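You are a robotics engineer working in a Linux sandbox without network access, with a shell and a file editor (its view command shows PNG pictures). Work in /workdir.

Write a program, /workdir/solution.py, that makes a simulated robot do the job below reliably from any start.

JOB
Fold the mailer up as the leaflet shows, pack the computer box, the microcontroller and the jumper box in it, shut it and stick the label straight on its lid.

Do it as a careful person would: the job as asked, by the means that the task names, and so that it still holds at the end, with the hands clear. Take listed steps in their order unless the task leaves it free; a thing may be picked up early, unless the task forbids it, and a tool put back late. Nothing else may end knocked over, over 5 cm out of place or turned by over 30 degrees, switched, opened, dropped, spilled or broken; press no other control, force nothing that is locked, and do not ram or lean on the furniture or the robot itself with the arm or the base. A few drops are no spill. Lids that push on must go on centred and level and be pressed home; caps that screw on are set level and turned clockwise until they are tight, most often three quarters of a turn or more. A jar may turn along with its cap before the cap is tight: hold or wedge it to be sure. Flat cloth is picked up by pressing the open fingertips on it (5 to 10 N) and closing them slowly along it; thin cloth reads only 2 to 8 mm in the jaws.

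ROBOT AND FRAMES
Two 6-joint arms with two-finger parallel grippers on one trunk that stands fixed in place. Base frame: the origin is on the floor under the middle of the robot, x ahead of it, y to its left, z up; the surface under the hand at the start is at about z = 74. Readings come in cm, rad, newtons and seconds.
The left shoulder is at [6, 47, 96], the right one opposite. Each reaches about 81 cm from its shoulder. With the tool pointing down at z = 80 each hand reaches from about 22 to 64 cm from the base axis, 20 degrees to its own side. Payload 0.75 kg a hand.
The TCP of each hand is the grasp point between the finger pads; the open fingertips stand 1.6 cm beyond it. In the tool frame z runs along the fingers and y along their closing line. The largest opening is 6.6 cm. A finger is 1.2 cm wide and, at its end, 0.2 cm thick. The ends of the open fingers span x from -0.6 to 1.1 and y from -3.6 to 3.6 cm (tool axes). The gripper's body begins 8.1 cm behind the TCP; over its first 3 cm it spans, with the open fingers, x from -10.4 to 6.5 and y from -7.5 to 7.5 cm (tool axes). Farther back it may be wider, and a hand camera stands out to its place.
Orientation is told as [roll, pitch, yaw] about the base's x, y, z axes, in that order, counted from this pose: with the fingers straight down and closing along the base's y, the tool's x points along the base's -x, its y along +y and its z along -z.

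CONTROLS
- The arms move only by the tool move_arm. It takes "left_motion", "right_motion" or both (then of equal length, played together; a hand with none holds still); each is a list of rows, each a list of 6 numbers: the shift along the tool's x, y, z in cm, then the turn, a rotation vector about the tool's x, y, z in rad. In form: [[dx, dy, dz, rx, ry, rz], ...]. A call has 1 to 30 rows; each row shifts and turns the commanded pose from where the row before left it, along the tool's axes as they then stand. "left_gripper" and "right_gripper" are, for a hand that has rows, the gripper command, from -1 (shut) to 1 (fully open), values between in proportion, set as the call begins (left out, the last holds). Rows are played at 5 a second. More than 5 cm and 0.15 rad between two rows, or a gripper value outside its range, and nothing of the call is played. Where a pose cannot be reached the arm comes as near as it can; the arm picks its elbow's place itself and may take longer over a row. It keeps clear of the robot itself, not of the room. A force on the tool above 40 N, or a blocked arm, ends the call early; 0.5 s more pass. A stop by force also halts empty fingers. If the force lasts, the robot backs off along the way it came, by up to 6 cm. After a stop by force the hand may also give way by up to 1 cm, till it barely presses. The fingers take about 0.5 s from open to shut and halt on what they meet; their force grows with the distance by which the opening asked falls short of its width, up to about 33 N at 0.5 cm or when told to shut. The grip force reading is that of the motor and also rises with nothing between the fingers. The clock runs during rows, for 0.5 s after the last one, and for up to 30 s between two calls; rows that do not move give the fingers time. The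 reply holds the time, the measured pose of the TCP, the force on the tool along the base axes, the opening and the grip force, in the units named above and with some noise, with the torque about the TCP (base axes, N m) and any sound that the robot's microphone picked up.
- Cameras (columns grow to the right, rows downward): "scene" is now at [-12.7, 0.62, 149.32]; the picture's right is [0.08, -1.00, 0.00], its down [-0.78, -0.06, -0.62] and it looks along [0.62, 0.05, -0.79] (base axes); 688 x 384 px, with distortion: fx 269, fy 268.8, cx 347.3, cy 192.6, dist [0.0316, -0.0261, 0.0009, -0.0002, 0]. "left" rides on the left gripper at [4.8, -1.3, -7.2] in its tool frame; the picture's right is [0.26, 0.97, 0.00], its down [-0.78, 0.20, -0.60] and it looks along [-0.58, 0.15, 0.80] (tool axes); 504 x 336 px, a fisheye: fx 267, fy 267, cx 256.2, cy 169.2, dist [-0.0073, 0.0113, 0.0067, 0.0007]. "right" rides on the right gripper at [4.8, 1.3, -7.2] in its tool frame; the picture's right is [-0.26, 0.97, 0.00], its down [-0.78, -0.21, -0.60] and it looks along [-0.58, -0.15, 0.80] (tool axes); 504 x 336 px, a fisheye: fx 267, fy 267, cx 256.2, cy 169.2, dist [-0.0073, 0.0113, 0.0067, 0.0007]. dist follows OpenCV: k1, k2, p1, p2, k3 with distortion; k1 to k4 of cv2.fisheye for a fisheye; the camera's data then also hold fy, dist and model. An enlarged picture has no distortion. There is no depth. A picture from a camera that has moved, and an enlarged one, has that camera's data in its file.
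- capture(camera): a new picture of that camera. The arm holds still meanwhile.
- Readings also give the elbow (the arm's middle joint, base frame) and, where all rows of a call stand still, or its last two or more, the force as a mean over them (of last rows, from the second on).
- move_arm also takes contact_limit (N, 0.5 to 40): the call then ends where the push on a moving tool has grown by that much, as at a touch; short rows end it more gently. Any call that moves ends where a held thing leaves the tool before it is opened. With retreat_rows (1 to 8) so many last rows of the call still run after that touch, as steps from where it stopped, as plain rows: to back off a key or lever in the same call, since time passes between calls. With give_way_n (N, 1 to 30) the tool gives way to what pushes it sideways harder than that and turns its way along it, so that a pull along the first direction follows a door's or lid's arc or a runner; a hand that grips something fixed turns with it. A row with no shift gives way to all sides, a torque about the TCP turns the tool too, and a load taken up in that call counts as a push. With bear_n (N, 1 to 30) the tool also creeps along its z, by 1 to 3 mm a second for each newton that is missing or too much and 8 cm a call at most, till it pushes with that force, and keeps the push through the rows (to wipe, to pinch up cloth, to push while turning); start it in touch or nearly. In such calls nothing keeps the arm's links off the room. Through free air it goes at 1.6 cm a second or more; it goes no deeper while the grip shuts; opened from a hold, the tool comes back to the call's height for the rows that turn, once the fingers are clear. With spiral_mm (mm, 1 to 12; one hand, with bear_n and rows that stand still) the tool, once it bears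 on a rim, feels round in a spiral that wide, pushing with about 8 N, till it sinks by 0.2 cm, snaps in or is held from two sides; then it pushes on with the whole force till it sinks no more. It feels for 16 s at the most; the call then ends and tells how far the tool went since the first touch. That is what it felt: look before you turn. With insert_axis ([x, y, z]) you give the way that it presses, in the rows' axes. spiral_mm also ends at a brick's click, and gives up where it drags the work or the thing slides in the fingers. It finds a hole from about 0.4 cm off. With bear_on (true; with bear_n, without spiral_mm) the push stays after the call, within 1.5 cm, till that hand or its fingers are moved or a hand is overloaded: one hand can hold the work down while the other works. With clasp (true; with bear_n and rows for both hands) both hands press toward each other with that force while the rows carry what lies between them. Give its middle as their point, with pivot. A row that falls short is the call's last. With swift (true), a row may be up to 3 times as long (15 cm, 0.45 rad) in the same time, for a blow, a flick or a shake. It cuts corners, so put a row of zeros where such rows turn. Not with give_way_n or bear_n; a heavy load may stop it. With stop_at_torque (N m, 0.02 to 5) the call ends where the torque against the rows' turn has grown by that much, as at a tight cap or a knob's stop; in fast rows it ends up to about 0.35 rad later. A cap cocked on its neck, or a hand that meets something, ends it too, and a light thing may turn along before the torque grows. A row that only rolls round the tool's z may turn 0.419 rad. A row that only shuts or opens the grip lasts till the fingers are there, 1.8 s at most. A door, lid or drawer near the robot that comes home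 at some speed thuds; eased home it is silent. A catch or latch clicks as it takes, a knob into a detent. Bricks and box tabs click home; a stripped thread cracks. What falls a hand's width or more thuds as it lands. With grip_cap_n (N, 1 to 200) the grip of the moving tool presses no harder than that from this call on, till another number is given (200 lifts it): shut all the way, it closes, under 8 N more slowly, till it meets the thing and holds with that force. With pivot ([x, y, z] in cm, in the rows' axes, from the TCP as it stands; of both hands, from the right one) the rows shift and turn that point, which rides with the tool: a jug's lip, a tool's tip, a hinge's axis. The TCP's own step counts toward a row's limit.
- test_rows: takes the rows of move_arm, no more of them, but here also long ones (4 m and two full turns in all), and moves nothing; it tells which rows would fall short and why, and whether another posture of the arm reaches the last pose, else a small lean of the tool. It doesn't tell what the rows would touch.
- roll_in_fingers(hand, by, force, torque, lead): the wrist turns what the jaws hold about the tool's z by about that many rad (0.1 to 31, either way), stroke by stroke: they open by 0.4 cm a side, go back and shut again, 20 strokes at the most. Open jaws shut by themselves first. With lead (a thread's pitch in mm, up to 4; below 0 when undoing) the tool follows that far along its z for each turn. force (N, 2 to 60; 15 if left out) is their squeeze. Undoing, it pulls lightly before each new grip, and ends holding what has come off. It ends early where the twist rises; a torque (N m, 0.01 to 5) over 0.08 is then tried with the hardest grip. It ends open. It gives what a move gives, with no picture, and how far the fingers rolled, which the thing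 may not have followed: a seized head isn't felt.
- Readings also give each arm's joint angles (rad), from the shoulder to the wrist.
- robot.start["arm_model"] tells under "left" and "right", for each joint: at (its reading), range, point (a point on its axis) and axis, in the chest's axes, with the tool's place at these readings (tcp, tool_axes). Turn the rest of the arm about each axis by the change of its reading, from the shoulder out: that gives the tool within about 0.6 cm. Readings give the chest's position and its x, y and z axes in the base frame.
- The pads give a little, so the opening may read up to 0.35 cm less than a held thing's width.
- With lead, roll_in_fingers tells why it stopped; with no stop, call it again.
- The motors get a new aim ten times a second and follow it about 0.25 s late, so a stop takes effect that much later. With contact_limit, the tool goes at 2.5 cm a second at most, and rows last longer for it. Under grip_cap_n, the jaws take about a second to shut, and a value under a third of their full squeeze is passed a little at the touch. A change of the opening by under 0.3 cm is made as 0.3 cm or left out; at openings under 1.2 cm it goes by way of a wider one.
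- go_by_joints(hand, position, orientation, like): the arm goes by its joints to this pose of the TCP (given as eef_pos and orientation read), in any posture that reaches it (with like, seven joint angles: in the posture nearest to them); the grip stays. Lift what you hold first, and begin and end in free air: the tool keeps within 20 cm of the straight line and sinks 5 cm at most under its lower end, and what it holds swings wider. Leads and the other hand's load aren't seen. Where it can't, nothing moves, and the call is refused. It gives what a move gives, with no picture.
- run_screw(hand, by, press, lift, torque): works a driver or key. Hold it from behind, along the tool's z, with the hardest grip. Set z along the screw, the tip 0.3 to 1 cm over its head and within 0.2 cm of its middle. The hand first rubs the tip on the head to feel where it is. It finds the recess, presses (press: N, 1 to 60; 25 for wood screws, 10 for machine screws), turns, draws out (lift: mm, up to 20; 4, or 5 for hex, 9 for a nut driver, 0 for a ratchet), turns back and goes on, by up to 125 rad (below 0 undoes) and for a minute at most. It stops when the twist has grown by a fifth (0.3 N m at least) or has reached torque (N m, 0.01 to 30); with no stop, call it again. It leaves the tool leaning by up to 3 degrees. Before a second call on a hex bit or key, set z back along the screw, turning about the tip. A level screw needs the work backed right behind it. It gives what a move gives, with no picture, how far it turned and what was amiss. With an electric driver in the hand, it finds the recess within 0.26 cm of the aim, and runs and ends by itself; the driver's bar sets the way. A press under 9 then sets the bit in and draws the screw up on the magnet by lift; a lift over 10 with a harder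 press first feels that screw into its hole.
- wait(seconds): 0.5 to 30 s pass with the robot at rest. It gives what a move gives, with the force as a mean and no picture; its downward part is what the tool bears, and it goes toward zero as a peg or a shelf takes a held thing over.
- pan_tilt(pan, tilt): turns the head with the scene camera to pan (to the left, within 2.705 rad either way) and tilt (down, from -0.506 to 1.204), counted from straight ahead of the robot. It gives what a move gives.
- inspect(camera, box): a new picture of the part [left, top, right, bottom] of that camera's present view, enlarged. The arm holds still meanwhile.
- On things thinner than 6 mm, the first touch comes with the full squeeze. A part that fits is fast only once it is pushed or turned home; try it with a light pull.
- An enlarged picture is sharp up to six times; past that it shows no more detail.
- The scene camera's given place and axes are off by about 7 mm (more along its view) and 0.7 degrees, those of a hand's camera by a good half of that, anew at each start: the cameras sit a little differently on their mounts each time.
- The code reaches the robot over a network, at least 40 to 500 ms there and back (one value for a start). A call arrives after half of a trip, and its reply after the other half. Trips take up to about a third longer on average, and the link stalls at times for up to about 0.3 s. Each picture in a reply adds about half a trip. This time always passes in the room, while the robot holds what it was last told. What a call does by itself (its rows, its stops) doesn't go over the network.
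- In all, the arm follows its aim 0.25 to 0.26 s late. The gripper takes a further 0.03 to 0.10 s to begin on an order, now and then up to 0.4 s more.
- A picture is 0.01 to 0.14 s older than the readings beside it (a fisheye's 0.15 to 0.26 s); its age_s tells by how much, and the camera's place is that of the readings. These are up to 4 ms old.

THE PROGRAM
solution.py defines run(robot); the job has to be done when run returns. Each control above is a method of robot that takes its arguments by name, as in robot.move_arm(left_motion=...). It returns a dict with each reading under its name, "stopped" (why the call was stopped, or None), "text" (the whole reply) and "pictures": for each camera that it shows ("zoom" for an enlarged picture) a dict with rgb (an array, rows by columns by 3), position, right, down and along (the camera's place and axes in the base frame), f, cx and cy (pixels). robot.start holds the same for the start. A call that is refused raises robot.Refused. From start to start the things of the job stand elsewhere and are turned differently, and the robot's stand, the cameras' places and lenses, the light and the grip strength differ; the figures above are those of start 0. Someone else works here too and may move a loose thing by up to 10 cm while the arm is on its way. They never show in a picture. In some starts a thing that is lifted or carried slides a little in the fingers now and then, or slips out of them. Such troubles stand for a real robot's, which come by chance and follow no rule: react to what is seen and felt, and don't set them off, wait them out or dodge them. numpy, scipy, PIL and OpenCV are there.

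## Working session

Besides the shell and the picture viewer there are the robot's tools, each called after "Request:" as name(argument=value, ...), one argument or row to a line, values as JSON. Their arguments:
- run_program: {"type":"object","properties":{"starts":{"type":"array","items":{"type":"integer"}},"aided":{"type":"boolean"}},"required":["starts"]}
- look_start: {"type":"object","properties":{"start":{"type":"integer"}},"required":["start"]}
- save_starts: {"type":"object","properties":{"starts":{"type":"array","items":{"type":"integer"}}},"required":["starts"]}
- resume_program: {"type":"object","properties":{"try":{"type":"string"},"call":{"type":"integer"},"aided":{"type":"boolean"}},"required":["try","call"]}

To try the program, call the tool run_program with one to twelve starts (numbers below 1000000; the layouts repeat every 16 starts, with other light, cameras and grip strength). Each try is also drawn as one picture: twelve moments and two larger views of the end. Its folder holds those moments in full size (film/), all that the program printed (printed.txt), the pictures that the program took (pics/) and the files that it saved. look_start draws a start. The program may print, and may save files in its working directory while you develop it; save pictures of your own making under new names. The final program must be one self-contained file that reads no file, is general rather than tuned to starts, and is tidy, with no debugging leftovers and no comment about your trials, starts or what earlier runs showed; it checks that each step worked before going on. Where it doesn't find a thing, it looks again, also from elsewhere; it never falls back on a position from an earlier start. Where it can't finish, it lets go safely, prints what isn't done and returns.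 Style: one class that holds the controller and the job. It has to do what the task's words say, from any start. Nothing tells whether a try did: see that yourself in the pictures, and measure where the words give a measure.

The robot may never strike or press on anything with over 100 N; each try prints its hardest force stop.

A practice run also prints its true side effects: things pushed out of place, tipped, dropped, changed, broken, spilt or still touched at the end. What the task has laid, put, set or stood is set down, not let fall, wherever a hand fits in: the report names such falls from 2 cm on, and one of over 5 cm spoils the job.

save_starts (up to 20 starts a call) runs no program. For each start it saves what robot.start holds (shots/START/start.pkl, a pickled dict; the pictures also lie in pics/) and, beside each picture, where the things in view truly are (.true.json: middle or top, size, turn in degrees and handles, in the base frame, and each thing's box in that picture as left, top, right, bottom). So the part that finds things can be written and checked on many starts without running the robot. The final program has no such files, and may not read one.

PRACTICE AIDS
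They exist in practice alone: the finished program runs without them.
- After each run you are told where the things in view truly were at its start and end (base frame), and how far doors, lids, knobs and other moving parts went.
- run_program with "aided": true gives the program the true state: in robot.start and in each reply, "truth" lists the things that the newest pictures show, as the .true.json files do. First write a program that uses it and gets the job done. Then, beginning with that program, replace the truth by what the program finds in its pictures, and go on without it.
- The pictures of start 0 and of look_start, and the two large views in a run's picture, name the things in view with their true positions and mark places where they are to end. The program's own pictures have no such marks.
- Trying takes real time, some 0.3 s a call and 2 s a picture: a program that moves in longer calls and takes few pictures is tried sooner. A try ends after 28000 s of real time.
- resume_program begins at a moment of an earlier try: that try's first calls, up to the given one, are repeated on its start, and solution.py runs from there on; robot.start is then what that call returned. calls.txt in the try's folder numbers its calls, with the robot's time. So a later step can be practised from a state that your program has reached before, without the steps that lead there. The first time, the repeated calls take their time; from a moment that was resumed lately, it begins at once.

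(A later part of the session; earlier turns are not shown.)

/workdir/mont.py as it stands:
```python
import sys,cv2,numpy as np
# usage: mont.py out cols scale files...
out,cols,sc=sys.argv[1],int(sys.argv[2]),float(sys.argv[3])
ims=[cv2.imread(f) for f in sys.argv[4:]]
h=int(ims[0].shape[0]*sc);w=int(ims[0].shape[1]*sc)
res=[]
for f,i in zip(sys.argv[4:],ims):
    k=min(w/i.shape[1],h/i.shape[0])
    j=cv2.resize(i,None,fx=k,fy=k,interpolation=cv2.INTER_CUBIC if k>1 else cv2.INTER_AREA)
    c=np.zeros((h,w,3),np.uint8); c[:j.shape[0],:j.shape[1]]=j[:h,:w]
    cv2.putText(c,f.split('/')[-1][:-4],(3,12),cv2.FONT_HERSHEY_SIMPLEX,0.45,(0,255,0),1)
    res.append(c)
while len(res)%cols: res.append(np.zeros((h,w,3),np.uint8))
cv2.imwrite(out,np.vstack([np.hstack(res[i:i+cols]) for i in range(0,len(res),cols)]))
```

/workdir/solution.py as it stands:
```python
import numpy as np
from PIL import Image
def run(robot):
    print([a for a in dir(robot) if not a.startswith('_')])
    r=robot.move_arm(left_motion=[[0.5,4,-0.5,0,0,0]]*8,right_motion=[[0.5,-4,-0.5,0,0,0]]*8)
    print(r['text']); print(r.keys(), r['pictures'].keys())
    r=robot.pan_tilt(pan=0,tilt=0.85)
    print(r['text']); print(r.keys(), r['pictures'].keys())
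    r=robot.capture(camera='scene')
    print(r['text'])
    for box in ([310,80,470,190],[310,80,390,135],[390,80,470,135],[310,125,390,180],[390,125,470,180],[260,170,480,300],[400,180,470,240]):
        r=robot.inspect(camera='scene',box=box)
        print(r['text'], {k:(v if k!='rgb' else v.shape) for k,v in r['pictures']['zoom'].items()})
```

View /workdir/tmp/a.png

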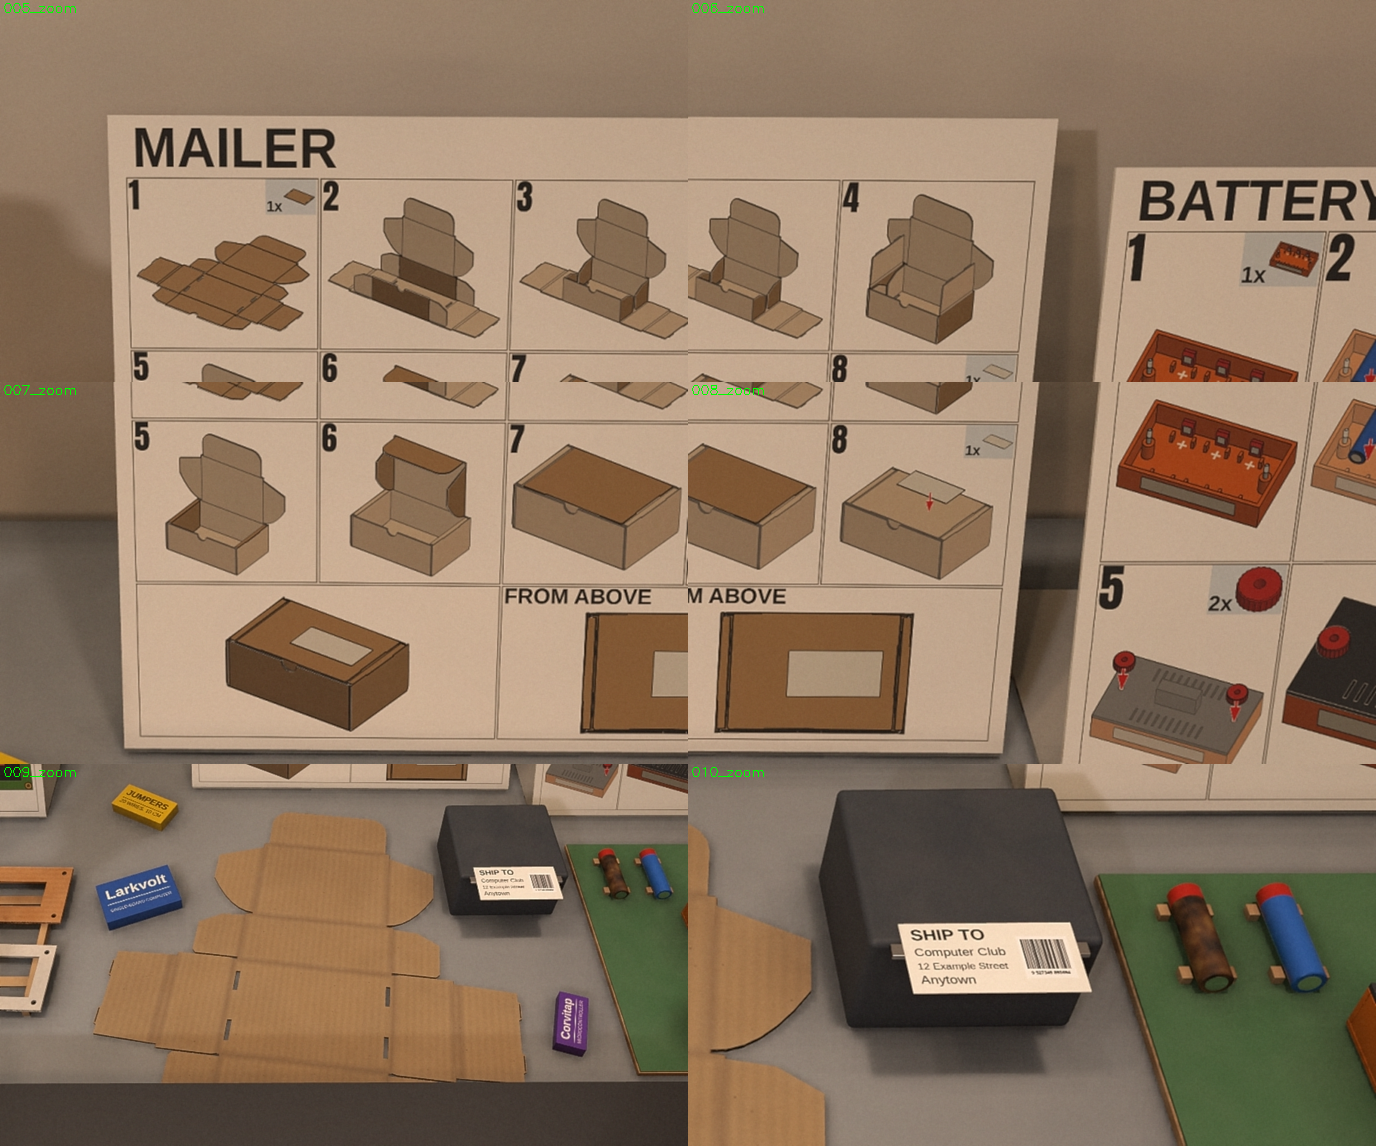

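View /workdir/runs/003_start0/film.png

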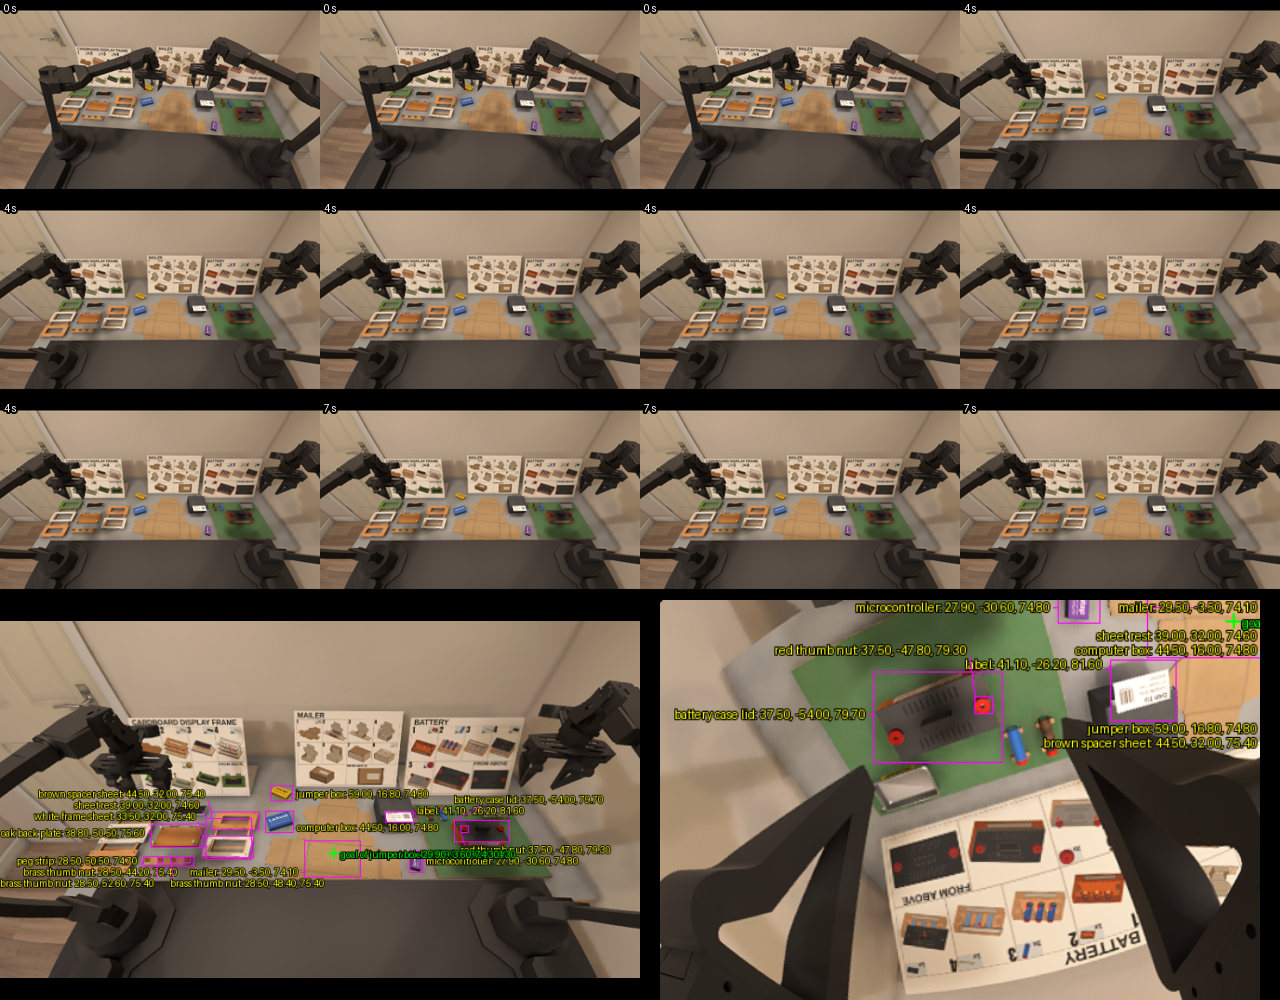

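```bash
cd /workdir; pip list 2>/dev/null | head -40; python3 - <<'E'
import json,glob,numpy as np,collections
acc=collections.defaultdict(list)
for s in range(16):
    T={}
    for c in ['scene','left','right']:
        for t in json.load(open(f'shots/{s}/pics/000_{c}.true.json'))['things']:
            T[t['name']]=t
    m=T['mailer']; a=np.radians(m['yaw']+90); R=np.array([[np.cos(a),-np.sin(a),0],[np.sin(a),np.cos(a),0],[0,0,1]])
    o=np.array(m['centre']); o[2]=74
    for n,t in T.items():
        if n.startswith('mailer'):
            for k in ['centre','pivot','top']:
                if k in t: acc[n,k].append(R.T@(np.array(t[k])-o))
            if 'handles' in t: acc[n,'h'].append(R.T@(np.array(t['handles'][0])-o))
    for n in T:
        if 'feeder' in n: print(s,T[n],T['label']['centre'],T['label']['yaw'])
for k in sorted(acc): print(k,len(acc[k]),np.mean(acc[k],0).round(2),np.std(acc[k],0).round(2))
E
```

```text
2 {'name': 'label feeder', 'centre': [48.2, -16.7, 77.7], 'size': [12.0, 11.8, 7.5], 'yaw': -82.0, 'tilt': 0, 'foot_top_z': [74.0, 81.5], 'box': [186, 113, 304, 227]} [42.2, -17.6, 81.6] -82.0
5 {'name': 'label feeder', 'centre': [47.8, -18.3, 77.7], 'size': [12.0, 11.8, 7.5], 'yaw': -89.0, 'tilt': 0, 'foot_top_z': [74.0, 81.5], 'box': [159, 111, 263, 226]} [41.7, -18.4, 81.6] -89.0
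7 {'name': 'label feeder', 'centre': [45.9, -17.2, 77.7], 'size': [12.0, 11.8, 7.5], 'yaw': -95.0, 'tilt': 0, 'foot_top_z': [74.0, 81.5], 'box': [203, 95, 303, 193]} [39.8, -16.7, 81.6] -95.0
8 {'name': 'label feeder', 'centre': [47.1, -26.8, 77.7], 'size': [12.0, 11.8, 7.5], 'yaw': -85.0, 'tilt': 0, 'foot_top_z': [74.0, 81.5], 'box': [238, 21, 359, 139]} [41.1, -27.3, 81.6] -85.0
9 {'name': 'label feeder', 'centre': [53.5, -17.5, 77.7], 'size': [12.0, 11.8, 7.5], 'yaw': -85.0, 'tilt': 0, 'foot_top_z': [74.0, 81.5], 'box': [179, 151, 292, 256]} [47.4, -18.1, 81.6] -85.0
10 {'name': 'label feeder', 'centre': [49.8, -16.9, 77.7], 'size': [12.0, 11.8, 7.5], 'yaw': -85.0, 'tilt': 0, 'foot_top_z': [74.0, 81.5], 'box': [184, 105, 284, 205]} [43.7, -17.4, 81.6] -85.0
11 {'name': 'label feeder', 'centre': [49.4, -17.7, 77.7], 'size': [12.0, 11.8, 7.5], 'yaw': -84.0, 'tilt': 0, 'foot_top_z': [74.0, 81.5], 'box': [167, 131, 280, 248]} [43.3, -18.3, 81.6] -84.0
12 {'name': 'label feeder', 'centre': [49.6, -32.9, 77.7], 'size': [12.0, 11.8, 7.5], 'yaw': -87.0, 'tilt': 0, 'foot_top_z': [74.0, 81.5], 'box': [224, 31, 351, 157]} [43.5, -33.3, 81.6] -87.0
14 {'name': 'label feeder', 'centre': [47.3, -11.2, 77.7], 'size': [12.0, 11.8, 7.5], 'yaw': -90.0, 'tilt': 0, 'foot_top_z': [74.0, 81.5], 'box': [202, 168, 321, 276]} [41.2, -11.2, 81.6] -90.0
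('mailer', 'centre') 16 [0.  0.  0.1] [0. 0. 0.]
('mailer back wall', 'centre') 8 [8.83 0.02 0.1 ] [0.04 0.07 0.  ]
('mailer back wall', 'pivot') 8 [5.67 0.02 0.1 ] [0.04 0.06 0.  ]
('mailer front wall', 'centre') 3 [-8.8  -0.02  0.1 ] [0.03 0.04 0.  ]
('mailer front wall', 'pivot') 3 [-5.67 -0.04  0.1 ] [0.02 0.04 0.  ]
('mailer inside', 'top') 16 [ 0.4 -0.   0.3] [0.01 0.04 0.  ]
('mailer left back ear', 'centre') 13 [ 8.66 11.    0.11] [0.06 0.06 0.03]
('mailer left back ear', 'h') 13 [ 8.29 12.95  0.11] [0.05 0.05 0.03]
('mailer left back ear', 'pivot') 13 [8.87 8.48 0.1 ] [0.04 0.05 0.  ]
('mailer left front ear', 'centre') 7 [-8.63 11.03  0.1 ] [0.04 0.06 0.  ]
('mailer left front ear', 'h') 7 [-8.22 12.98  0.1 ] [0.05 0.05 0.  ]
('mailer left front ear', 'pivot') 7 [-8.84  8.53  0.1 ] [0.03 0.04 0.  ]
('mailer left inner wall', 'centre') 12 [ 0.02 18.92  0.1 ] [0.07 0.03 0.  ]
('mailer left inner wall', 'h') 12 [2.000e-02 2.125e+01 1.000e-01] [0.08 0.04 0.  ]
('mailer left inner wall', 'pivot') 12 [ 0.03 15.83  0.1 ] [0.09 0.05 0.  ]
('mailer left lid wing', 'centre') 5 [17.51  9.98  0.1 ] [0.07 0.05 0.  ]
('mailer left lid wing', 'h') 5 [18.67 12.24  0.1 ] [0.06 0.05 0.  ]
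('mailer left lid wing', 'pivot') 5 [17.31  7.63  0.1 ] [0.06 0.04 0.  ]
('mailer left outer wall', 'centre') 13 [1.000e-02 1.201e+01 1.000e-01] [0.05 0.03 0.  ]
('mailer left outer wall', 'pivot') 13 [0.02 8.83 0.1 ] [0.06 0.05 0.  ]
('mailer left wall top', 'centre') 11 [ 0.   15.49  0.1 ] [0.08 0.04 0.  ]
('mailer left wall top', 'pivot') 11 [ 0.03 15.13  0.1 ] [0.07 0.02 0.  ]
('mailer lid', 'centre') 4 [17.48  0.06  0.1 ] [0.05 0.08 0.  ]
('mailer lid', 'pivot') 4 [11.97  0.03  0.1 ] [0.03 0.04 0.  ]
('mailer right back ear', 'centre') 13 [  8.68 -10.99   0.1 ] [0.06 0.06 0.  ]
('mailer right back ear', 'h') 13 [  8.27 -12.93   0.1 ] [0.06 0.07 0.  ]
('mailer right back ear', 'pivot') 13 [ 8.88 -8.48  0.1 ] [0.04 0.06 0.  ]
('mailer right front ear', 'centre') 6 [ -8.65 -11.01   0.1 ] [0.06 0.05 0.  ]
('mailer right front ear', 'h') 6 [ -8.28 -12.95   0.1 ] [0.08 0.06 0.  ]
('mailer right front ear', 'pivot') 6 [-8.9 -8.5  0.1] [0.04 0.06 0.  ]
('mailer right inner wall', 'centre') 13 [  0.03 -18.92   0.11] [0.1  0.04 0.03]
('mailer right inner wall', 'h') 13 [ 2.000e-02 -2.123e+01  1.100e-01] [0.11 0.04 0.03]
('mailer right inner wall', 'pivot') 13 [ 1.000e-02 -1.581e+01  1.100e-01] [0.1  0.04 0.03]
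('mailer right lid wing', 'centre') 6 [17.54 -9.93  0.1 ] [0.07 0.08 0.  ]
('mailer right lid wing', 'h') 6 [ 18.68 -12.2    0.1 ] [0.08 0.07 0.  ]
('mailer right lid wing', 'pivot') 6 [17.32 -7.64  0.1 ] [0.06 0.07 0.  ]
('mailer right outer wall', 'centre') 13 [ 1.000e-02 -1.198e+01  1.100e-01] [0.07 0.03 0.03]
('mailer right outer wall', 'pivot') 13 [ 0.01 -8.81  0.1 ] [0.07 0.03 0.  ]
('mailer right wall top', 'centre') 13 [ 1.000e-02 -1.549e+01  1.100e-01] [0.1  0.05 0.03]
('mailer right wall top', 'pivot') 13 [-1.000e-02 -1.513e+01  1.100e-01] [0.09 0.03 0.03]
```

```bash
cd /workdir; cat > lib0.py <<'E'
import numpy as np, cv2, json, pickle, time
from scipy.spatial.transform import Rotation as Rot
np.set_printoptions(precision=2, suppress=True, linewidth=200)
R0=np.diag([-1.,1,-1])
def rpy(r,p,y): return Rot.from_euler('xyz',[r,p,y]).as_matrix()@R0
def rpyd(r,p,y): return rpy(*np.radians([r,p,y]))
def V(*a): return np.array(a,float)
def rv(v): return Rot.from_rotvec(v).as_matrix()
def lg(R): return Rot.from_matrix(R).as_rotvec()
H=('left','right')
class Ctl:
    def __init__(s,robot,state=None):
        s.r=robot; s.last=dict(robot.start); s.n=0
        s.cmd={h:(V(*s.last[h+'_eef_pos']),R0.copy()) for h in H}
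        s.log=[]
        if state: s.cmd=state['cmd']; s.n=state['n']
    def call(s,name,**k):
        o=getattr(s.r,name)(**k); s.n+=1
        s.last.update({a:b for a,b in o.items()})
        return o
    def save(s):
        pickle.dump(dict(cmd=s.cmd,n=s.n,extra=getattr(s,'extra',None)),open(f'state_{s.n}.pkl','wb'))
    def pose(s,h): return V(*s.last[h+'_eef_pos']), rpy(*s.last[h+'_orientation'])
    def force(s,h): return V(*s.last[h+'_contact_force'])
    def show(s,tag='',hands=H):
        t=f'[{s.n}] {tag} t={s.last["time_s"]}'
        for h in hands:
            p,R=s.pose(h); t+=f' | {h[0]} p{p} d{p-s.cmd[h][0]} dr{np.degrees(lg(R@s.cmd[h][1].T)).round(1)} F{s.force(h)} w{s.last[h+"_grip_width"]}'
        if s.last.get('stopped'): t+=' STOP '+str(s.last['stopped'])
        print(t)
    def move(s,left=None,right=None,speed=15,rspeed=0.6,lg_=None,rg=None,hold=0,**k):
        """waypoint lists [(p,R),...] of equal length"""
        W={h:w for h,w in (('left',left),('right',right)) if w is not None}
        W={h:(w if isinstance(w,list) else [w]) for h,w in W.items()}
        m=max(len(w) for w in W.values())
        cur={h:s.cmd[h] for h in W}; P={h:[] for h in W}
        for i in range(m):
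            tg={h:W[h][min(i,len(W[h])-1)] for h in W}
            n=max(max(np.linalg.norm(tg[h][0]-cur[h][0])/(speed/5),np.linalg.norm(lg(cur[h][1].T@tg[h][1]))/(rspeed/5)) for h in W)
            n=max(1,int(np.ceil(n)))
            for h in W:
                d=lg(cur[h][1].T@tg[h][1])
                P[h]+=[(cur[h][0]+(tg[h][0]-cur[h][0])*j/n,cur[h][1]@rv(d*j/n)) for j in range(1,n+1)]
            cur=tg
        for h in W: P[h]+=[P[h][-1]]*hold
        N=len(next(iter(P.values())))
        for a in range(0,N,30):
            kw=dict(k)
            for h in W:
                rows=[];p,R=s.cmd[h]
                for q,Q in P[h][a:a+30]:
                    rows.append([*map(float,R.T@(q-p)),*map(float,lg(R.T@Q))]);p,R=q,Q
                kw[h+'_motion']=rows; s.cmd[h]=(p,R)
            if lg_ is not None: kw['left_gripper']=lg_
            if rg is not None: kw['right_gripper']=rg
            o=s.call('move_arm',**kw)
            if o['stopped']:
                print('STOPPED',o['stopped'])
                for h in W: s.cmd[h]=s.pose(h)
                break
        s.save()
        return o
    def cap(s,c):
        o=s.call('capture',camera=c); s.save(); return o
    def zoom(s,c,box):
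        o=s.call('inspect',camera=c,box=[int(b) for b in box]); s.save(); return o
E
cat > exp.py <<'E'
def run(robot):
    c=Ctl(robot)
    c.call('pan_tilt',pan=0,tilt=0.85)
    o=c.move(left=(V(32,5,105),rpyd(0,30,0)),right=(V(30,-40,105),rpyd(0,0,0)),lg_=1); c.show('a')
    print(o['pictures'].keys(), o['text'])
    o=c.cap('left'); print(o.keys())
    c.move(left=(V(24,3,97),rpyd(0,35,0))); c.show('b')
    c.cap('left')
    c.move(left=(V(42,0,97),rpyd(0,35,0))); c.show('c')
    c.cap('left')
    c.move(left=(V(34,12,95),rpyd(0,0,0)),right=(V(34,-14,95),rpyd(0,0,90)),lg_=-1); c.show('d')
    c.zoom('scene',[250,90,450,220])
    c.cap('left');c.cap('right')
    c.move(left=(V(34,12,100),rpyd(0,0,0)),right=(V(34,-8,100),rpyd(50,0,0)),rg=-1); c.show('e')
    c.zoom('scene',[250,70,450,200])
    c.move(left=(V(34,12,100),rpyd(0,0,-90)),right=(V(34,-8,100),rpyd(0,0,90)),rg=1); c.show('f')
    c.zoom('scene',[250,70,450,200])
    c.cap('left');c.cap('right')
E
cat lib0.py exp.py > solution.py
```

```text
(no output)
```

Request:
run_program(
  starts=[0],
)

```text
start 0: the program ran to its end; ended at 22 s after 17 calls; force stops 0; side effects: none; picture: runs/004_start0/film.png
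truly, at the start (base frame, cm): mailer middle [29.5, -3.5, 74.1], turned -97.0 degrees; computer box middle [44.5, 16.0, 74.8], turned -68.0 degrees; mailer inside top [29.9, -3.6, 74.3], turned -97.0 degrees; microcontroller middle [27.9, -30.6, 74.8], turned -17.0 degrees; jumper box middle [59.0, 16.8, 74.8], turned -118.0 degrees; label middle [41.1, -26.2, 81.6], turned -89.0 degrees; mailer left outer wall middle [31.1, 8.4, 74.1], turned to -0.0 degrees (shut 90.0, open 0.0); mailer left wall top middle [31.5, 11.9, 74.1], turned to 0.0 degrees (shut 90.0, open 0.0); mailer left inner wall middle [31.9, 15.3, 74.1], turned to 0.0 degrees (shut 90.0, open 0.0); mailer left back ear middle [39.5, 6.3, 74.1], turned to 0.0 degrees (shut 90.0, open 0.0); mailer left front ear middle [22.3, 8.5, 74.1], turned to -0.0 degrees (shut 90.0, open 0.0); mailer back wall middle [38.3, -4.6, 74.1], turned to -0.0 degrees (shut 90.0, open 0.0); mailer left lid wing middle [48.2, 4.2, 74.1], turned to 0.0 degrees (shut 90.0, open 0.0); mailer front wall middle [20.8, -2.4, 74.1], turned to 0.0 degrees (shut 90.0, open 0.0); mailer right outer wall middle [28.0, -15.4, 74.1], turned to -0.0 degrees (shut 90.0, open 0.0); mailer lid middle [46.9, -5.7, 74.1], turned to -0.0 degrees (shut 90.0, open 0.0)
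truly, at the end (base frame, cm): mailer middle [29.5, -3.5, 74.1], turned -97.0 degrees; computer box middle [44.5, 16.0, 74.8], turned -68.0 degrees; mailer inside top [29.9, -3.6, 74.3], turned -97.0 degrees; microcontroller middle [27.9, -30.6, 74.8], turned -17.0 degrees; jumper box middle [59.0, 16.8, 74.8], turned -118.0 degrees; label middle [41.1, -26.2, 81.6], turned -89.0 degrees; mailer left inner wall middle [31.9, 15.3, 74.1], turned to 0.0 degrees (shut 90.0, open 0.0); mailer left wall top middle [31.5, 11.9, 74.1], turned to 0.0 degrees (shut 90.0, open 0.0); mailer left front ear middle [22.3, 8.5, 74.1], turned to -0.0 degrees (shut 90.0, open 0.0); mailer left outer wall middle [31.1, 8.4, 74.1], turned to -0.0 degrees (shut 90.0, open 0.0); mailer back wall middle [38.3, -4.6, 74.1], turned to -0.0 degrees (shut 90.0, open 0.0); mailer right back ear middle [36.7, -15.5, 74.1], turned to 0.0 degrees (shut 90.0, open 0.0); mailer right outer wall middle [28.0, -15.4, 74.1], turned to -0.0 degrees (shut 90.0, open 0.0); mailer left back ear middle [39.5, 6.3, 74.1], turned to 0.0 degrees (shut 90.0, open 0.0); mailer lid middle [46.9, -5.7, 74.1], turned to -0.0 degrees (shut 90.0, open 0.0); mailer front wall middle [20.8, -2.4, 74.1], turned to 0.0 degrees (shut 90.0, open 0.0)
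truly, parts that move: mailer left outer wall turns from 90 (shut) to 0 (open) degrees: -0 at the start, -0 to -0 on the way, -0 at the end; mailer left wall top turns from 90 (shut) to 0 (open) degrees: 0 at the start, 0 to 0 on the way, 0 at the end; mailer left inner wall turns from 90 (shut) to 0 (open) degrees: 0 at the start, 0 to 0 on the way, 0 at the end; mailer left back ear turns from 90 (shut) to 0 (open) degrees: 0 at the start, 0 to 0 on the way, 0 at the end; mailer left front ear turns from 90 (shut) to 0 (open) degrees: -0 at the start, -0 to -0 on the way, -0 at the end; mailer back wall turns from 90 (shut) to 0 (open) degrees: -0 at the start, -0 to -0 on the way, -0 at the end; mailer left lid wing turns from 90 (shut) to 0 (open) degrees: 0 at the start, 0 to 0 on the way, 0 at the end; mailer front wall turns from 90 (shut) to 0 (open) degrees: 0 at the start, 0 to 0 on the way, 0 at the end
[2] a t=3.6 | l p[ 32.23   5.67 104.3 ] d[ 0.23  0.67 -0.7 ] dr[ 1.1 -4.9 -0.6] F[-6.2  6.8 -3.3] w6.6 | r p[ 30.4  -37.17 105.5 ] d[0.4  2.83 0.5 ] dr[-0.3  0.6  0.2] F[3.1 0.9 2.3] w6.6
dict_keys([]) time_s: 3.6
left_eef_pos: [32.23, 5.67, 104.3]
left_orientation: [0.021, 0.438, -0.001]
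left_contact_force: [-6.2, 6.8, -3.3]
left_torque: [-0.01, -0.08, -0.02]
left_grip_width: 6.6
left_grip_force: 0.1
left_joint angles: [0.878, 0.836, 0.0, 0.368, 0.4, 2.204, 1.065]
left_elbow: [22.78, 26.81, 111.7]
left hand out of reach, approached as far as the arm can: row 8 (row 8: joint 5 at its end (1 is at the shoulder); short by 0.5 cm and 0.035 rad)
right_eef_pos: [30.4, -37.17, 105.5]
right_orientation: [-0.005, 0.01, 0.004]
right_contact_force: [3.1, 0.9, 2.3]
right_torque: [-0.02, -0.01, -0.05]
right_grip_width: 6.6
right_grip_force: 0.0
right_joint angles: [0.384, -0.309, 0.0, 1.909, 0.0, 1.553, 0.38]
right_elbow: [2.81, -48.3, 126.39]
left joints allow a turn about the tool's z of: [4.014, -1.92]
right joints allow a turn about the tool's z of: [2.618, -3.316]
chest position: [0.01, 0.0, 95.99]
chest axes: [[1.0, 0.0, 0.0], [0.0, 1.0, 0.0], [0.0, 0.0, 1.0]]
head pan, tilt: [0.002, 0.85]
dict_keys(['stopped', 'text', 'taken', 'pictures'])
[4] b t=5.6 | l p[25.24  3.95 94.76] d[ 1.24  0.95 -2.24] dr[ 2.  -4.6  0.1] F[ 5.7 -8.   0.3] w6.6 | r p[ 30.35 -37.19 105.47] d[0.35 2.81 0.47] dr[-0.3  0.7  0.3] F[2.9 0.3 2.2] w6.6
[6] c t=7.6 | l p[32.91  2.63 96.17] d[-9.09  2.63 -0.83] dr[ 0.9 -4.9 -0.4] F[-2.1  1.6  0.9] w6.6 | r p[ 30.33 -37.19 105.46] d[0.33 2.81 0.46] dr[-0.3  0.7  0.2] F[2.8 1.6 1.1] w6.6
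[8] d t=11.6 | l p[25.53 14.75 93.39] d[-8.47  2.75 -1.61] dr[ 1.2 -4.5 -0.4] F[ 3.7 -4.8 -0.6] w0.0 | r p[ 34.18 -11.9   95.25] d[0.18 2.1  0.25] dr[-1.   0.8 -0.4] F[-3.3 -4.6 -1.1] w6.6
[12] e t=16.6 | l p[24.99 15.07 97.85] d[-9.01  3.07 -2.15] dr[ 2.  -4.6 -0.2] F[ 0.2  0.3 -2.7] w0.0 | r p[34.64 -5.53 99.56] d[ 0.64  2.47 -0.44] dr[-1.5  0.6  0.6] F[ 5.3  2.8 -0.5] w0.0
[14] f t=20.8 | l p[24.97 14.98 98.15] d[-9.03  2.98 -1.85] dr[ 1.7 -4.8  0.4] F[ 0.9 -0.1 -0.9] w0.0 | r p[ 34.24  -5.54 100.14] d[0.24 2.46 0.14] dr[-1.1  1.  -0.5] F[-5.1 -7.4 -2.9] w6.57
```

```bash
cd /workdir; ls runs/004_start0/pics/*.png runs/004_start0; python3 mont.py tmp/a.png 3 1 runs/004_start0/pics/00[3-9]_left.png runs/004_start0/pics/01*_{left,right}.png;  python3 mont.py tmp/b.png 2 1 runs/004_start0/pics/*zoom.png
```

```text
runs/004_start0/pics/000_left.png
runs/004_start0/pics/000_right.png
runs/004_start0/pics/000_scene.png
runs/004_start0/pics/003_left.png
runs/004_start0/pics/006_left.png
runs/004_start0/pics/008_left.png
runs/004_start0/pics/011_zoom.png
runs/004_start0/pics/012_left.png
runs/004_start0/pics/013_right.png
runs/004_start0/pics/015_zoom.png
runs/004_start0/pics/018_zoom.png
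runs/004_start0/pics/019_left.png
runs/004_start0/pics/020_right.png

runs/004_start0:
calls.txt
film
film.png
pics
printed.txt
solution.py
state_10.pkl
state_11.pkl
state_12.pkl
state_13.pkl
state_14.pkl
state_15.pkl
state_16.pkl
state_17.pkl
state_2.pkl
state_3.pkl
state_4.pkl
state_5.pkl
state_6.pkl
state_7.pkl
state_8.pkl
state_9.pkl
```

View /workdir/tmp/a.png

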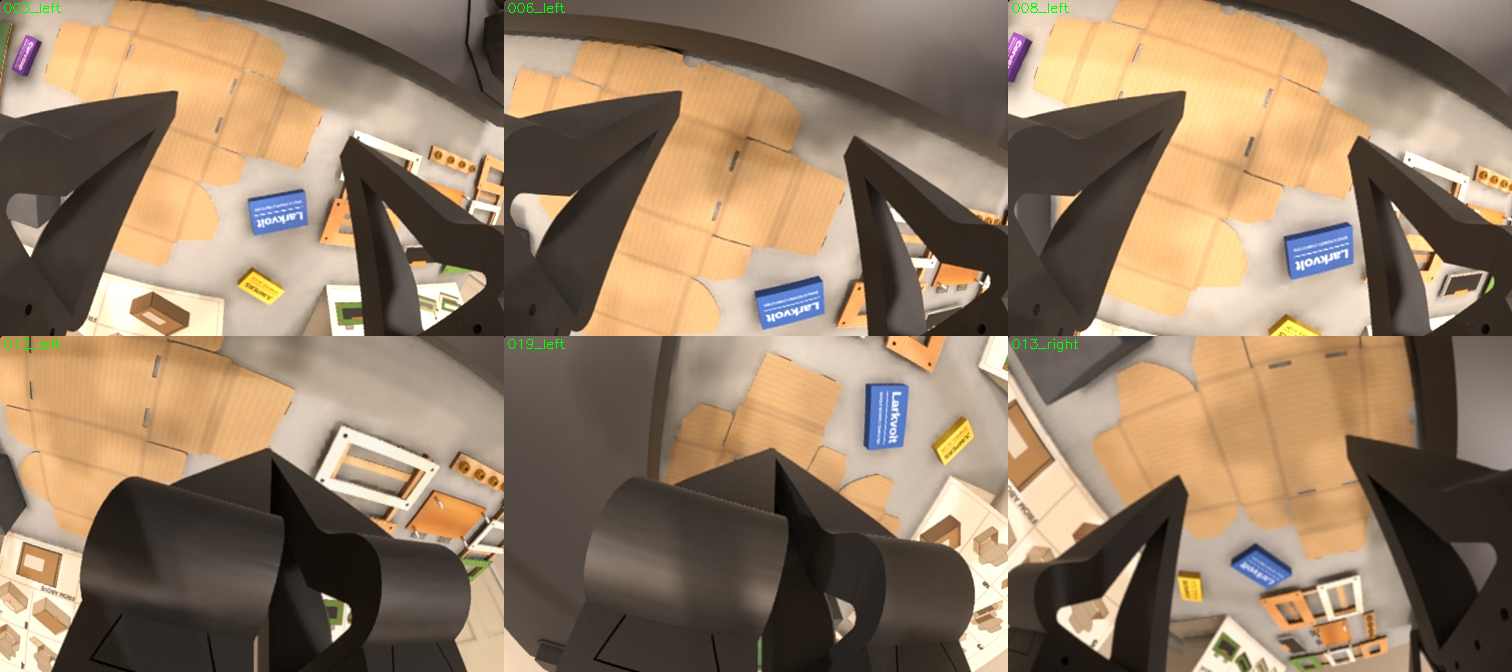

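View /workdir/tmp/b.png

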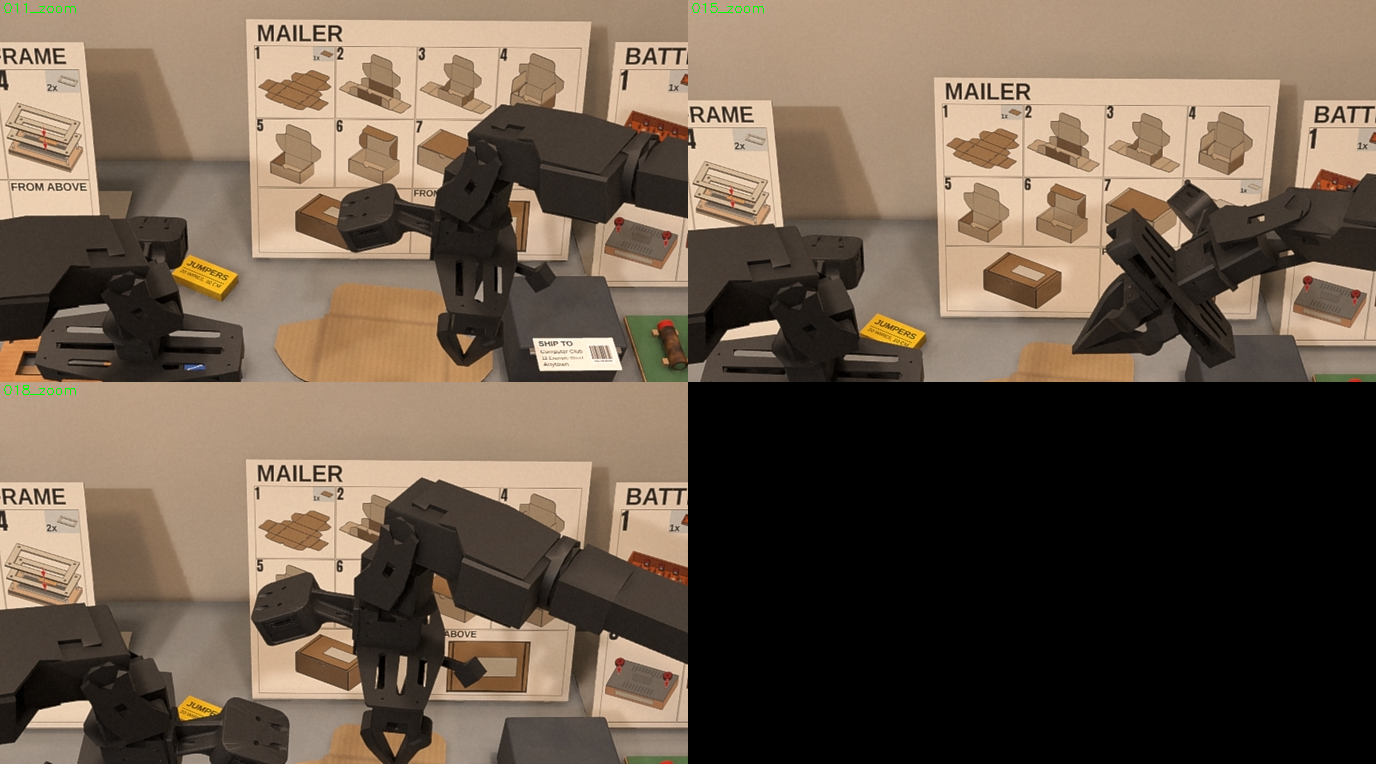

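```bash
cd /workdir; cat > lib0.py <<'E'
import numpy as np, cv2, json, pickle, time
from scipy.spatial.transform import Rotation as Rot
np.set_printoptions(precision=2, suppress=True, linewidth=200)
R0=np.diag([-1.,1,-1])
def rpy(r,p,y): return Rot.from_euler('xyz',[r,p,y]).as_matrix()@R0
def rpyd(r,p,y): return rpy(*np.radians([r,p,y]))
def V(*a): return np.array(a,float)
def rv(v): return cv2.Rodrigues(np.array(v,float))[0]
def lg(R): return Rot.from_matrix(R).as_rotvec()
def unit(v): v=np.array(v,float); return v/np.linalg.norm(v)
def Rz(d): return rv([0,0,np.radians(d)])
def Rx(d): return rv([np.radians(d),0,0])
def Ry(d): return rv([0,np.radians(d),0])
def axes(z,y=None,x=None):
    z=unit(z)
    if y is not None:
        y=unit(V(*y)-z*(z@V(*y))); x=np.cross(y,z)
    else:
        x=unit(V(*x)-z*(z@V(*x))); y=np.cross(z,x)
    return np.c_[x,y,z]
def aim(az,tilt,roll=0):
    """fingers lean by tilt deg from straight down toward azimuth az; roll 0: closing line level, D405 on the upper side"""
    return Rz(az)@Ry(-tilt)@R0@Rz(roll)
H=('left','right')
class Arm:
    def __init__(s,m,chest):
        k=[0,1,3,4,5,6]
        s.q0=np.array(m['at'])[k]; s.rng=np.array(m['range'])[k]
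        s.pt=np.array(m['point'])[k]+chest; s.ax=np.array([unit(m['axis'][i]) for i in k])
        s.tcp=np.array(m['tcp'])+chest; U,_,W=np.linalg.svd(np.array(m['tool_axes']).T); s.R=U@W
    def fk(s,q,full=False):
        R=np.eye(3);t=np.zeros(3);P=[];A=[]
        for i in range(6):
            P.append(R@s.pt[i]+t);A.append(R@s.ax[i])
            Q=rv(s.ax[i]*(q[i]-s.q0[i])); t=t+R@(s.pt[i]-Q@s.pt[i]); R=R@Q
        p=R@s.tcp+t
        if not full: return p,R@s.R
        P=np.array(P);A=np.array(A)
        return p,R@s.R,np.r_[np.cross(A,p-P).T,A.T],P
    def ik(s,p,R,q):
        q=np.array(q,float)
        for it in range(40):
            a,B,J,_=s.fk(q,True); e=np.r_[p-a,20*lg(R@B.T)]; J[3:]*=20
            if np.linalg.norm(e)<0.005: break
            d=np.linalg.solve(J.T@J+0.5*np.eye(6),J.T@e); d*=min(1,0.4/np.abs(d).max())
            q=np.clip(q+d,s.rng[:,0]+0.02,s.rng[:,1]-0.02)
        return q,np.linalg.norm(e)
def cam_R(c): return np.c_[c['right'],c['down'],c['along']]
def project(c,P):
    X=(np.atleast_2d(P)-c['position'])@cam_R(c)
    if c.get('model')=='fisheye':
        r=np.hypot(X[:,0],X[:,1])+1e-9; t=np.arctan2(r,X[:,2]); k=c['dist']
        d=t*(1+k[0]*t**2+k[1]*t**4+k[2]*t**6+k[3]*t**8); x,y=X[:,0]*d/r,X[:,1]*d/r
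    else:
        x,y=X[:,0]/X[:,2],X[:,1]/X[:,2]
        if 'dist' in c:
            k=c['dist']; r=x*x+y*y; g=1+k[0]*r+k[1]*r*r+k[4]*r**3
            x,y=x*g+2*k[2]*x*y+k[3]*(r+2*x*x),y*g+k[2]*(r+2*y*y)+2*k[3]*x*y
    return np.c_[c['f']*x+c['cx'],c.get('fy',c['f'])*y+c['cy']]
def rays(c,U):
    U=np.atleast_2d(U).astype(float); x=(U[:,0]-c['cx'])/c['f']; y=(U[:,1]-c['cy'])/c.get('fy',c['f'])
    if c.get('model')=='fisheye':
        d=np.hypot(x,y)+1e-9;t=d.copy();k=c['dist']
        for _ in range(8): t=d/(1+k[0]*t**2+k[1]*t**4+k[2]*t**6+k[3]*t**8)
        X=np.c_[x/d*np.sin(t),y/d*np.sin(t),np.cos(t)]
    else:
        if 'dist' in c:
            x,y=cv2.undistortPoints(np.c_[x,y].reshape(-1,1,2),np.eye(3),np.array(c['dist'])).reshape(-1,2).T
        X=np.c_[x,y,np.ones_like(x)]; X/=np.linalg.norm(X,axis=1)[:,None]
    return X@cam_R(c).T
def on_plane(c,U,z):
    d=rays(c,U); return c['position']+d*((z-c['position'][2])/d[:,2])[:,None]
def loadpic(f):
    c=json.load(open(f.replace('.png','.json')))
    c={k:(np.array(v) if isinstance(v,list) else v) for k,v in c.items()}; c['rgb']=cv2.imread(f)[:,:,::-1].copy(); return c
TIP=V(0.25,0,1.6)
class Ctl:
    def __init__(s,robot,state=None):
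        s.r=robot; s.last=dict(robot.start); s.n=0
        if state is None:
            s.model=s.last['arm_model']; s.x={}
            s.cmd={h:(V(*s.last[h+'_eef_pos']),R0.copy()) for h in H}
        else:
            s.model=state['model']; s.cmd=state['cmd']; s.n=state['n']; s.x=state['x']; s.last={**state['last'],**s.last}
        s.arm={h:Arm(s.model[h],V(0.01,0,95.99)) for h in H}
        s.T=s.x.setdefault('T',{}); s.take(s.last)
    def take(s,o):
        t=o.get('truth')
        if t:
            for a in (t['things'] if isinstance(t,dict) else t): s.T[a['name']]=dict(a,n=s.n)
    def call(s,name,**k):
        o=getattr(s.r,name)(**k); s.n+=1
        s.last.update(o); s.take(o)
        return o
    def save(s):
        pickle.dump(dict(cmd=s.cmd,n=s.n,x=s.x,model=s.model,last={k:v for k,v in s.last.items() if k not in('pictures','truth')}),open(f'state_{s.n}.pkl','wb'))
    def pose(s,h): return V(*s.last[h+'_eef_pos']), rpy(*s.last[h+'_orientation'])
    def q(s,h): return np.array(s.last[h+'_joint angles'])[[0,1,3,4,5,6]]
    def force(s,h): return V(*s.last[h+'_contact_force'])
    def show(s,tag='',hands=H):
        t=f'[{s.n}] {tag} t={s.last["time_s"]}'
        for h in hands:
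            p,R=s.pose(h); t+=f' | {h[0]} tip{s.toM(p+R@TIP)} d{(p-s.cmd[h][0]).round(1)} dr{np.degrees(lg(R@s.cmd[h][1].T)).round(0)} F{s.force(h).round(0)} w{s.last[h+"_grip_width"]}'
        if s.last.get('stopped'): t+=' STOP '+str(s.last['stopped'])
        print(t)
    def setM(s):
        m=s.T['mailer']; s.x['M']=(V(*m['centre'][:2],74),Rz(m['yaw']+90))
    def toM(s,p):
        if 'M' not in s.x: return p
        o,R=s.x['M']; return R.T@(p-o)
    def P(s,tip,R,pt=TIP):
        o,Q=s.x['M']; R=Q@R; return (o+Q@V(*tip)-R@pt,R)
    def angles(s):
        m=s.T['mailer']
        print(f'   [{s.n}] mailer',m['centre'],m['yaw'],m.get('tilt'),{k[7:].replace('left ','L').replace('right ','R').replace(' wall',''):v['now'] for k,v in s.T.items() if 'now' in v and v['n']>=s.n-3})
    def move(s,left=None,right=None,speed=15,rspeed=0.6,lg_=None,rg=None,hold=0,**k):
        """waypoint lists [(p,R),...]"""
        W={h:w for h,w in (('left',left),('right',right)) if w is not None}
        W={h:(w if isinstance(w,list) else [w]) for h,w in W.items()}
        m=max(len(w) for w in W.values())
        cur={h:s.cmd[h] for h in W}; P={h:[] for h in W}
        for i in range(m):
            tg={h:W[h][min(i,len(W[h])-1)] for h in W}
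            n=max(max(np.linalg.norm(tg[h][0]-cur[h][0])/(speed/5),np.linalg.norm(lg(cur[h][1].T@tg[h][1]))/(rspeed/5)) for h in W)
            n=max(1,int(np.ceil(n-1e-6)))
            for h in W:
                d=lg(cur[h][1].T@tg[h][1])
                P[h]+=[(cur[h][0]+(tg[h][0]-cur[h][0])*j/n,cur[h][1]@rv(d*j/n)) for j in range(1,n+1)]
            cur=tg
        for h in W:
            P[h]+=[P[h][-1]]*hold
            q=s.q(h)
            for p,R in P[h]:
                q,e=s.arm[h].ik(p,R,q)
                if e>0.1: raise RuntimeError(f'unreachable {h} {p} {s.toM(p)} q={q} e={e:.2f}')
        N=len(next(iter(P.values())))
        for a in range(0,N,30):
            kw=dict(k)
            for h in W:
                rows=[];p,R=s.cmd[h]
                for q,Q in P[h][a:a+30]:
                    rows.append([*map(float,R.T@(q-p)),*map(float,lg(R.T@Q))]);p,R=q,Q
                kw[h+'_motion']=rows; s.cmd[h]=(p,R)
            if lg_ is not None: kw['left_gripper']=lg_
            if rg is not None: kw['right_gripper']=rg
            o=s.call('move_arm',**kw)
            odd=[l for l in o['text'].split('\n') if not l.startswith(('time_s','left_','right_','chest','head','left joints allow','right joints allow','truth'))]
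            if odd: print('   NOTE',s.n,odd)
            if o['stopped'] or 'out of reach' in o['text']:
                for h in W: s.cmd[h]=s.pose(h)
                s.save(); break
            s.save()
        return o
    def go(s,h,w,g=None,**k): return s.move(**{h:w,'lg_' if h=='left' else 'rg':g},**k)
    def settle(s,n=1,**tg):
        for _ in range(n):
            w={}
            for h,(p,R) in tg.items():
                a,B=s.pose(h); w[h]=(s.cmd[h][0]+p-a,R@B.T@s.cmd[h][1])
            s.move(**w,hold=1)
    def cap(s,c):
        o=s.call('capture',camera=c); s.save(); return o['pictures'][c]
    def zoom(s,c,box):
        o=s.call('inspect',camera=c,box=[int(b) for b in box]); s.save(); return o['pictures']['zoom']
    def head(s,pan,tilt):
        s.call('pan_tilt',pan=pan,tilt=tilt); s.x['scene']={k:v for k,v in s.cap('scene').items() if k!='rgb'}
    def look(s,p=(3,0,3),w=200,M=True):
        if M: o,Q=s.x['M']; p=o+Q@V(*p)
        u,v=project(s.x['scene'],V(*p))[0]; h=w*0.558
        z=s.zoom('scene',[max(0,u-w/2),max(0,v-h/2),min(688,u+w/2),min(384,v+h/2)]); 
        if 'mailer' in s.T: s.angles()
        return z
E
cat > build.py <<'E'
import sys,pickle,base64,zlib
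src=open('lib0.py').read()
st='None'
if len(sys.argv)>2:
    b=base64.b64encode(zlib.compress(open(f'runs/{sys.argv[1]}/state_{sys.argv[2]}.pkl','rb').read())).decode()
    st=f'pickle.loads(__import__("zlib").decompress(__import__("base64").b64decode("{b}")))'
open('solution.py','w').write(src+'\nSTATE='+st+'\n'+open('exp.py').read())
E
python3 - <<'E'
from lib0 import *
s=pickle.load(open('shots/0/start.pkl','rb'))
A={h:Arm(s['arm_model'][h],V(0.01,0,95.99)) for h in H}
for n in (2,4,6,8,12,14):
    st=pickle.load(open(f'runs/004_start0/state_{n}.pkl','rb')) if 0 else None
print(A['left'].fk([0.878, 0.836, 0.368, 0.4, 2.204, 1.065])[0],[32.23, 5.67, 104.3])
print(A['right'].fk([0.384, -0.309, 1.909, 0.0, 1.553, 0.38])[0],[30.4, -37.17, 105.5])
print(aim(0,0),aim(0,30),aim(90,45),sep='\n')
c=loadpic('runs/003_start0/pics/009_zoom.png')
o=V(29.5,-3.5,74);Q=Rz(-7)
k=20
X,Y=np.meshgrid(np.arange(32,-12,-1/k),np.arange(26,-26,-1/k),indexing='ij')
P=np.c_[X.ravel(),Y.ravel(),np.full(X.size,0.3)]@Q.T+o
U=project(c,P).reshape(*X.shape,2).astype(np.float32)
im=cv2.remap(c['rgb'][:,:,::-1],U[...,0],U[...,1],cv2.INTER_CUBIC)
for x in range(-10,32,5): cv2.line(im,(0,(32-x)*k),(2000,(32-x)*k),(0,255,0),1)
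for y in range(-25,26,5): cv2.line(im,((26-y)*k,0),((26-y)*k,2000),(0,255,0),1)
cv2.imwrite('tmp/a.png',im)
E
cat > exp.py <<'E'
def run(robot):
    c=Ctl(robot,STATE); c.setM()
    print(type(robot.start['truth']))
    c.move(left=(V(30,38,105),R0),right=(V(30,-38,105),R0))
    c.head(0,0.85)
    c.look((6,0,0),200); c.look((20,0,0),110); c.look((4,12,0),110); c.look((4,-12,0),110); c.look((-5,0,0),110)
    cam=c.x['scene']['position']
    p=V(38,-8,100); d=unit(p-cam)
    for R,g in ((axes((0,1,0),x=-d),-1),(axes((0,1,0),x=-d),1),(axes((0,1,0),y=unit(np.cross((0,1,0),np.cross(d,(0,1,0))))),1)):
        c.go('right',(p,R),g,hold=3); c.show('sil',['right'])
        c.look(p-V(0,8,0),200,M=False);c.look(p-V(0,3,0),100,M=False)
    c.go('right',(V(30,-38,105),R0))
    c.go('left',(V(28,5,92),aim(-50,20,-50+180-40)),1) if 0 else None
    c.go('left',[(V(32,15,98),rpyd(0,0,0)),(V(32,15,92),rpyd(0,0,-90)),(V(32,8,90),rpyd(0,0,-170))],1,hold=2); c.show('l',['left'])
    c.cap('left')
    c.go('left',(V(26,8,97),rpyd(0,0,-170)),1,hold=2); c.show('l',['left'])
    c.cap('left')
E
python3 build.py
```

```text
[ 32.19   5.65 104.35] [32.23, 5.67, 104.3]
[ 30.41 -37.14 105.54] [30.4, -37.17, 105.5]
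[[-1.  0.  0.]
 [ 0.  1.  0.]
 [ 0.  0. -1.]]
[[-0.87  0.    0.5 ]
 [ 0.    1.    0.  ]
 [-0.5   0.   -0.87]]
[[-0.   -1.    0.  ]
 [-0.71  0.    0.71]
 [-0.71  0.   -0.71]]
```

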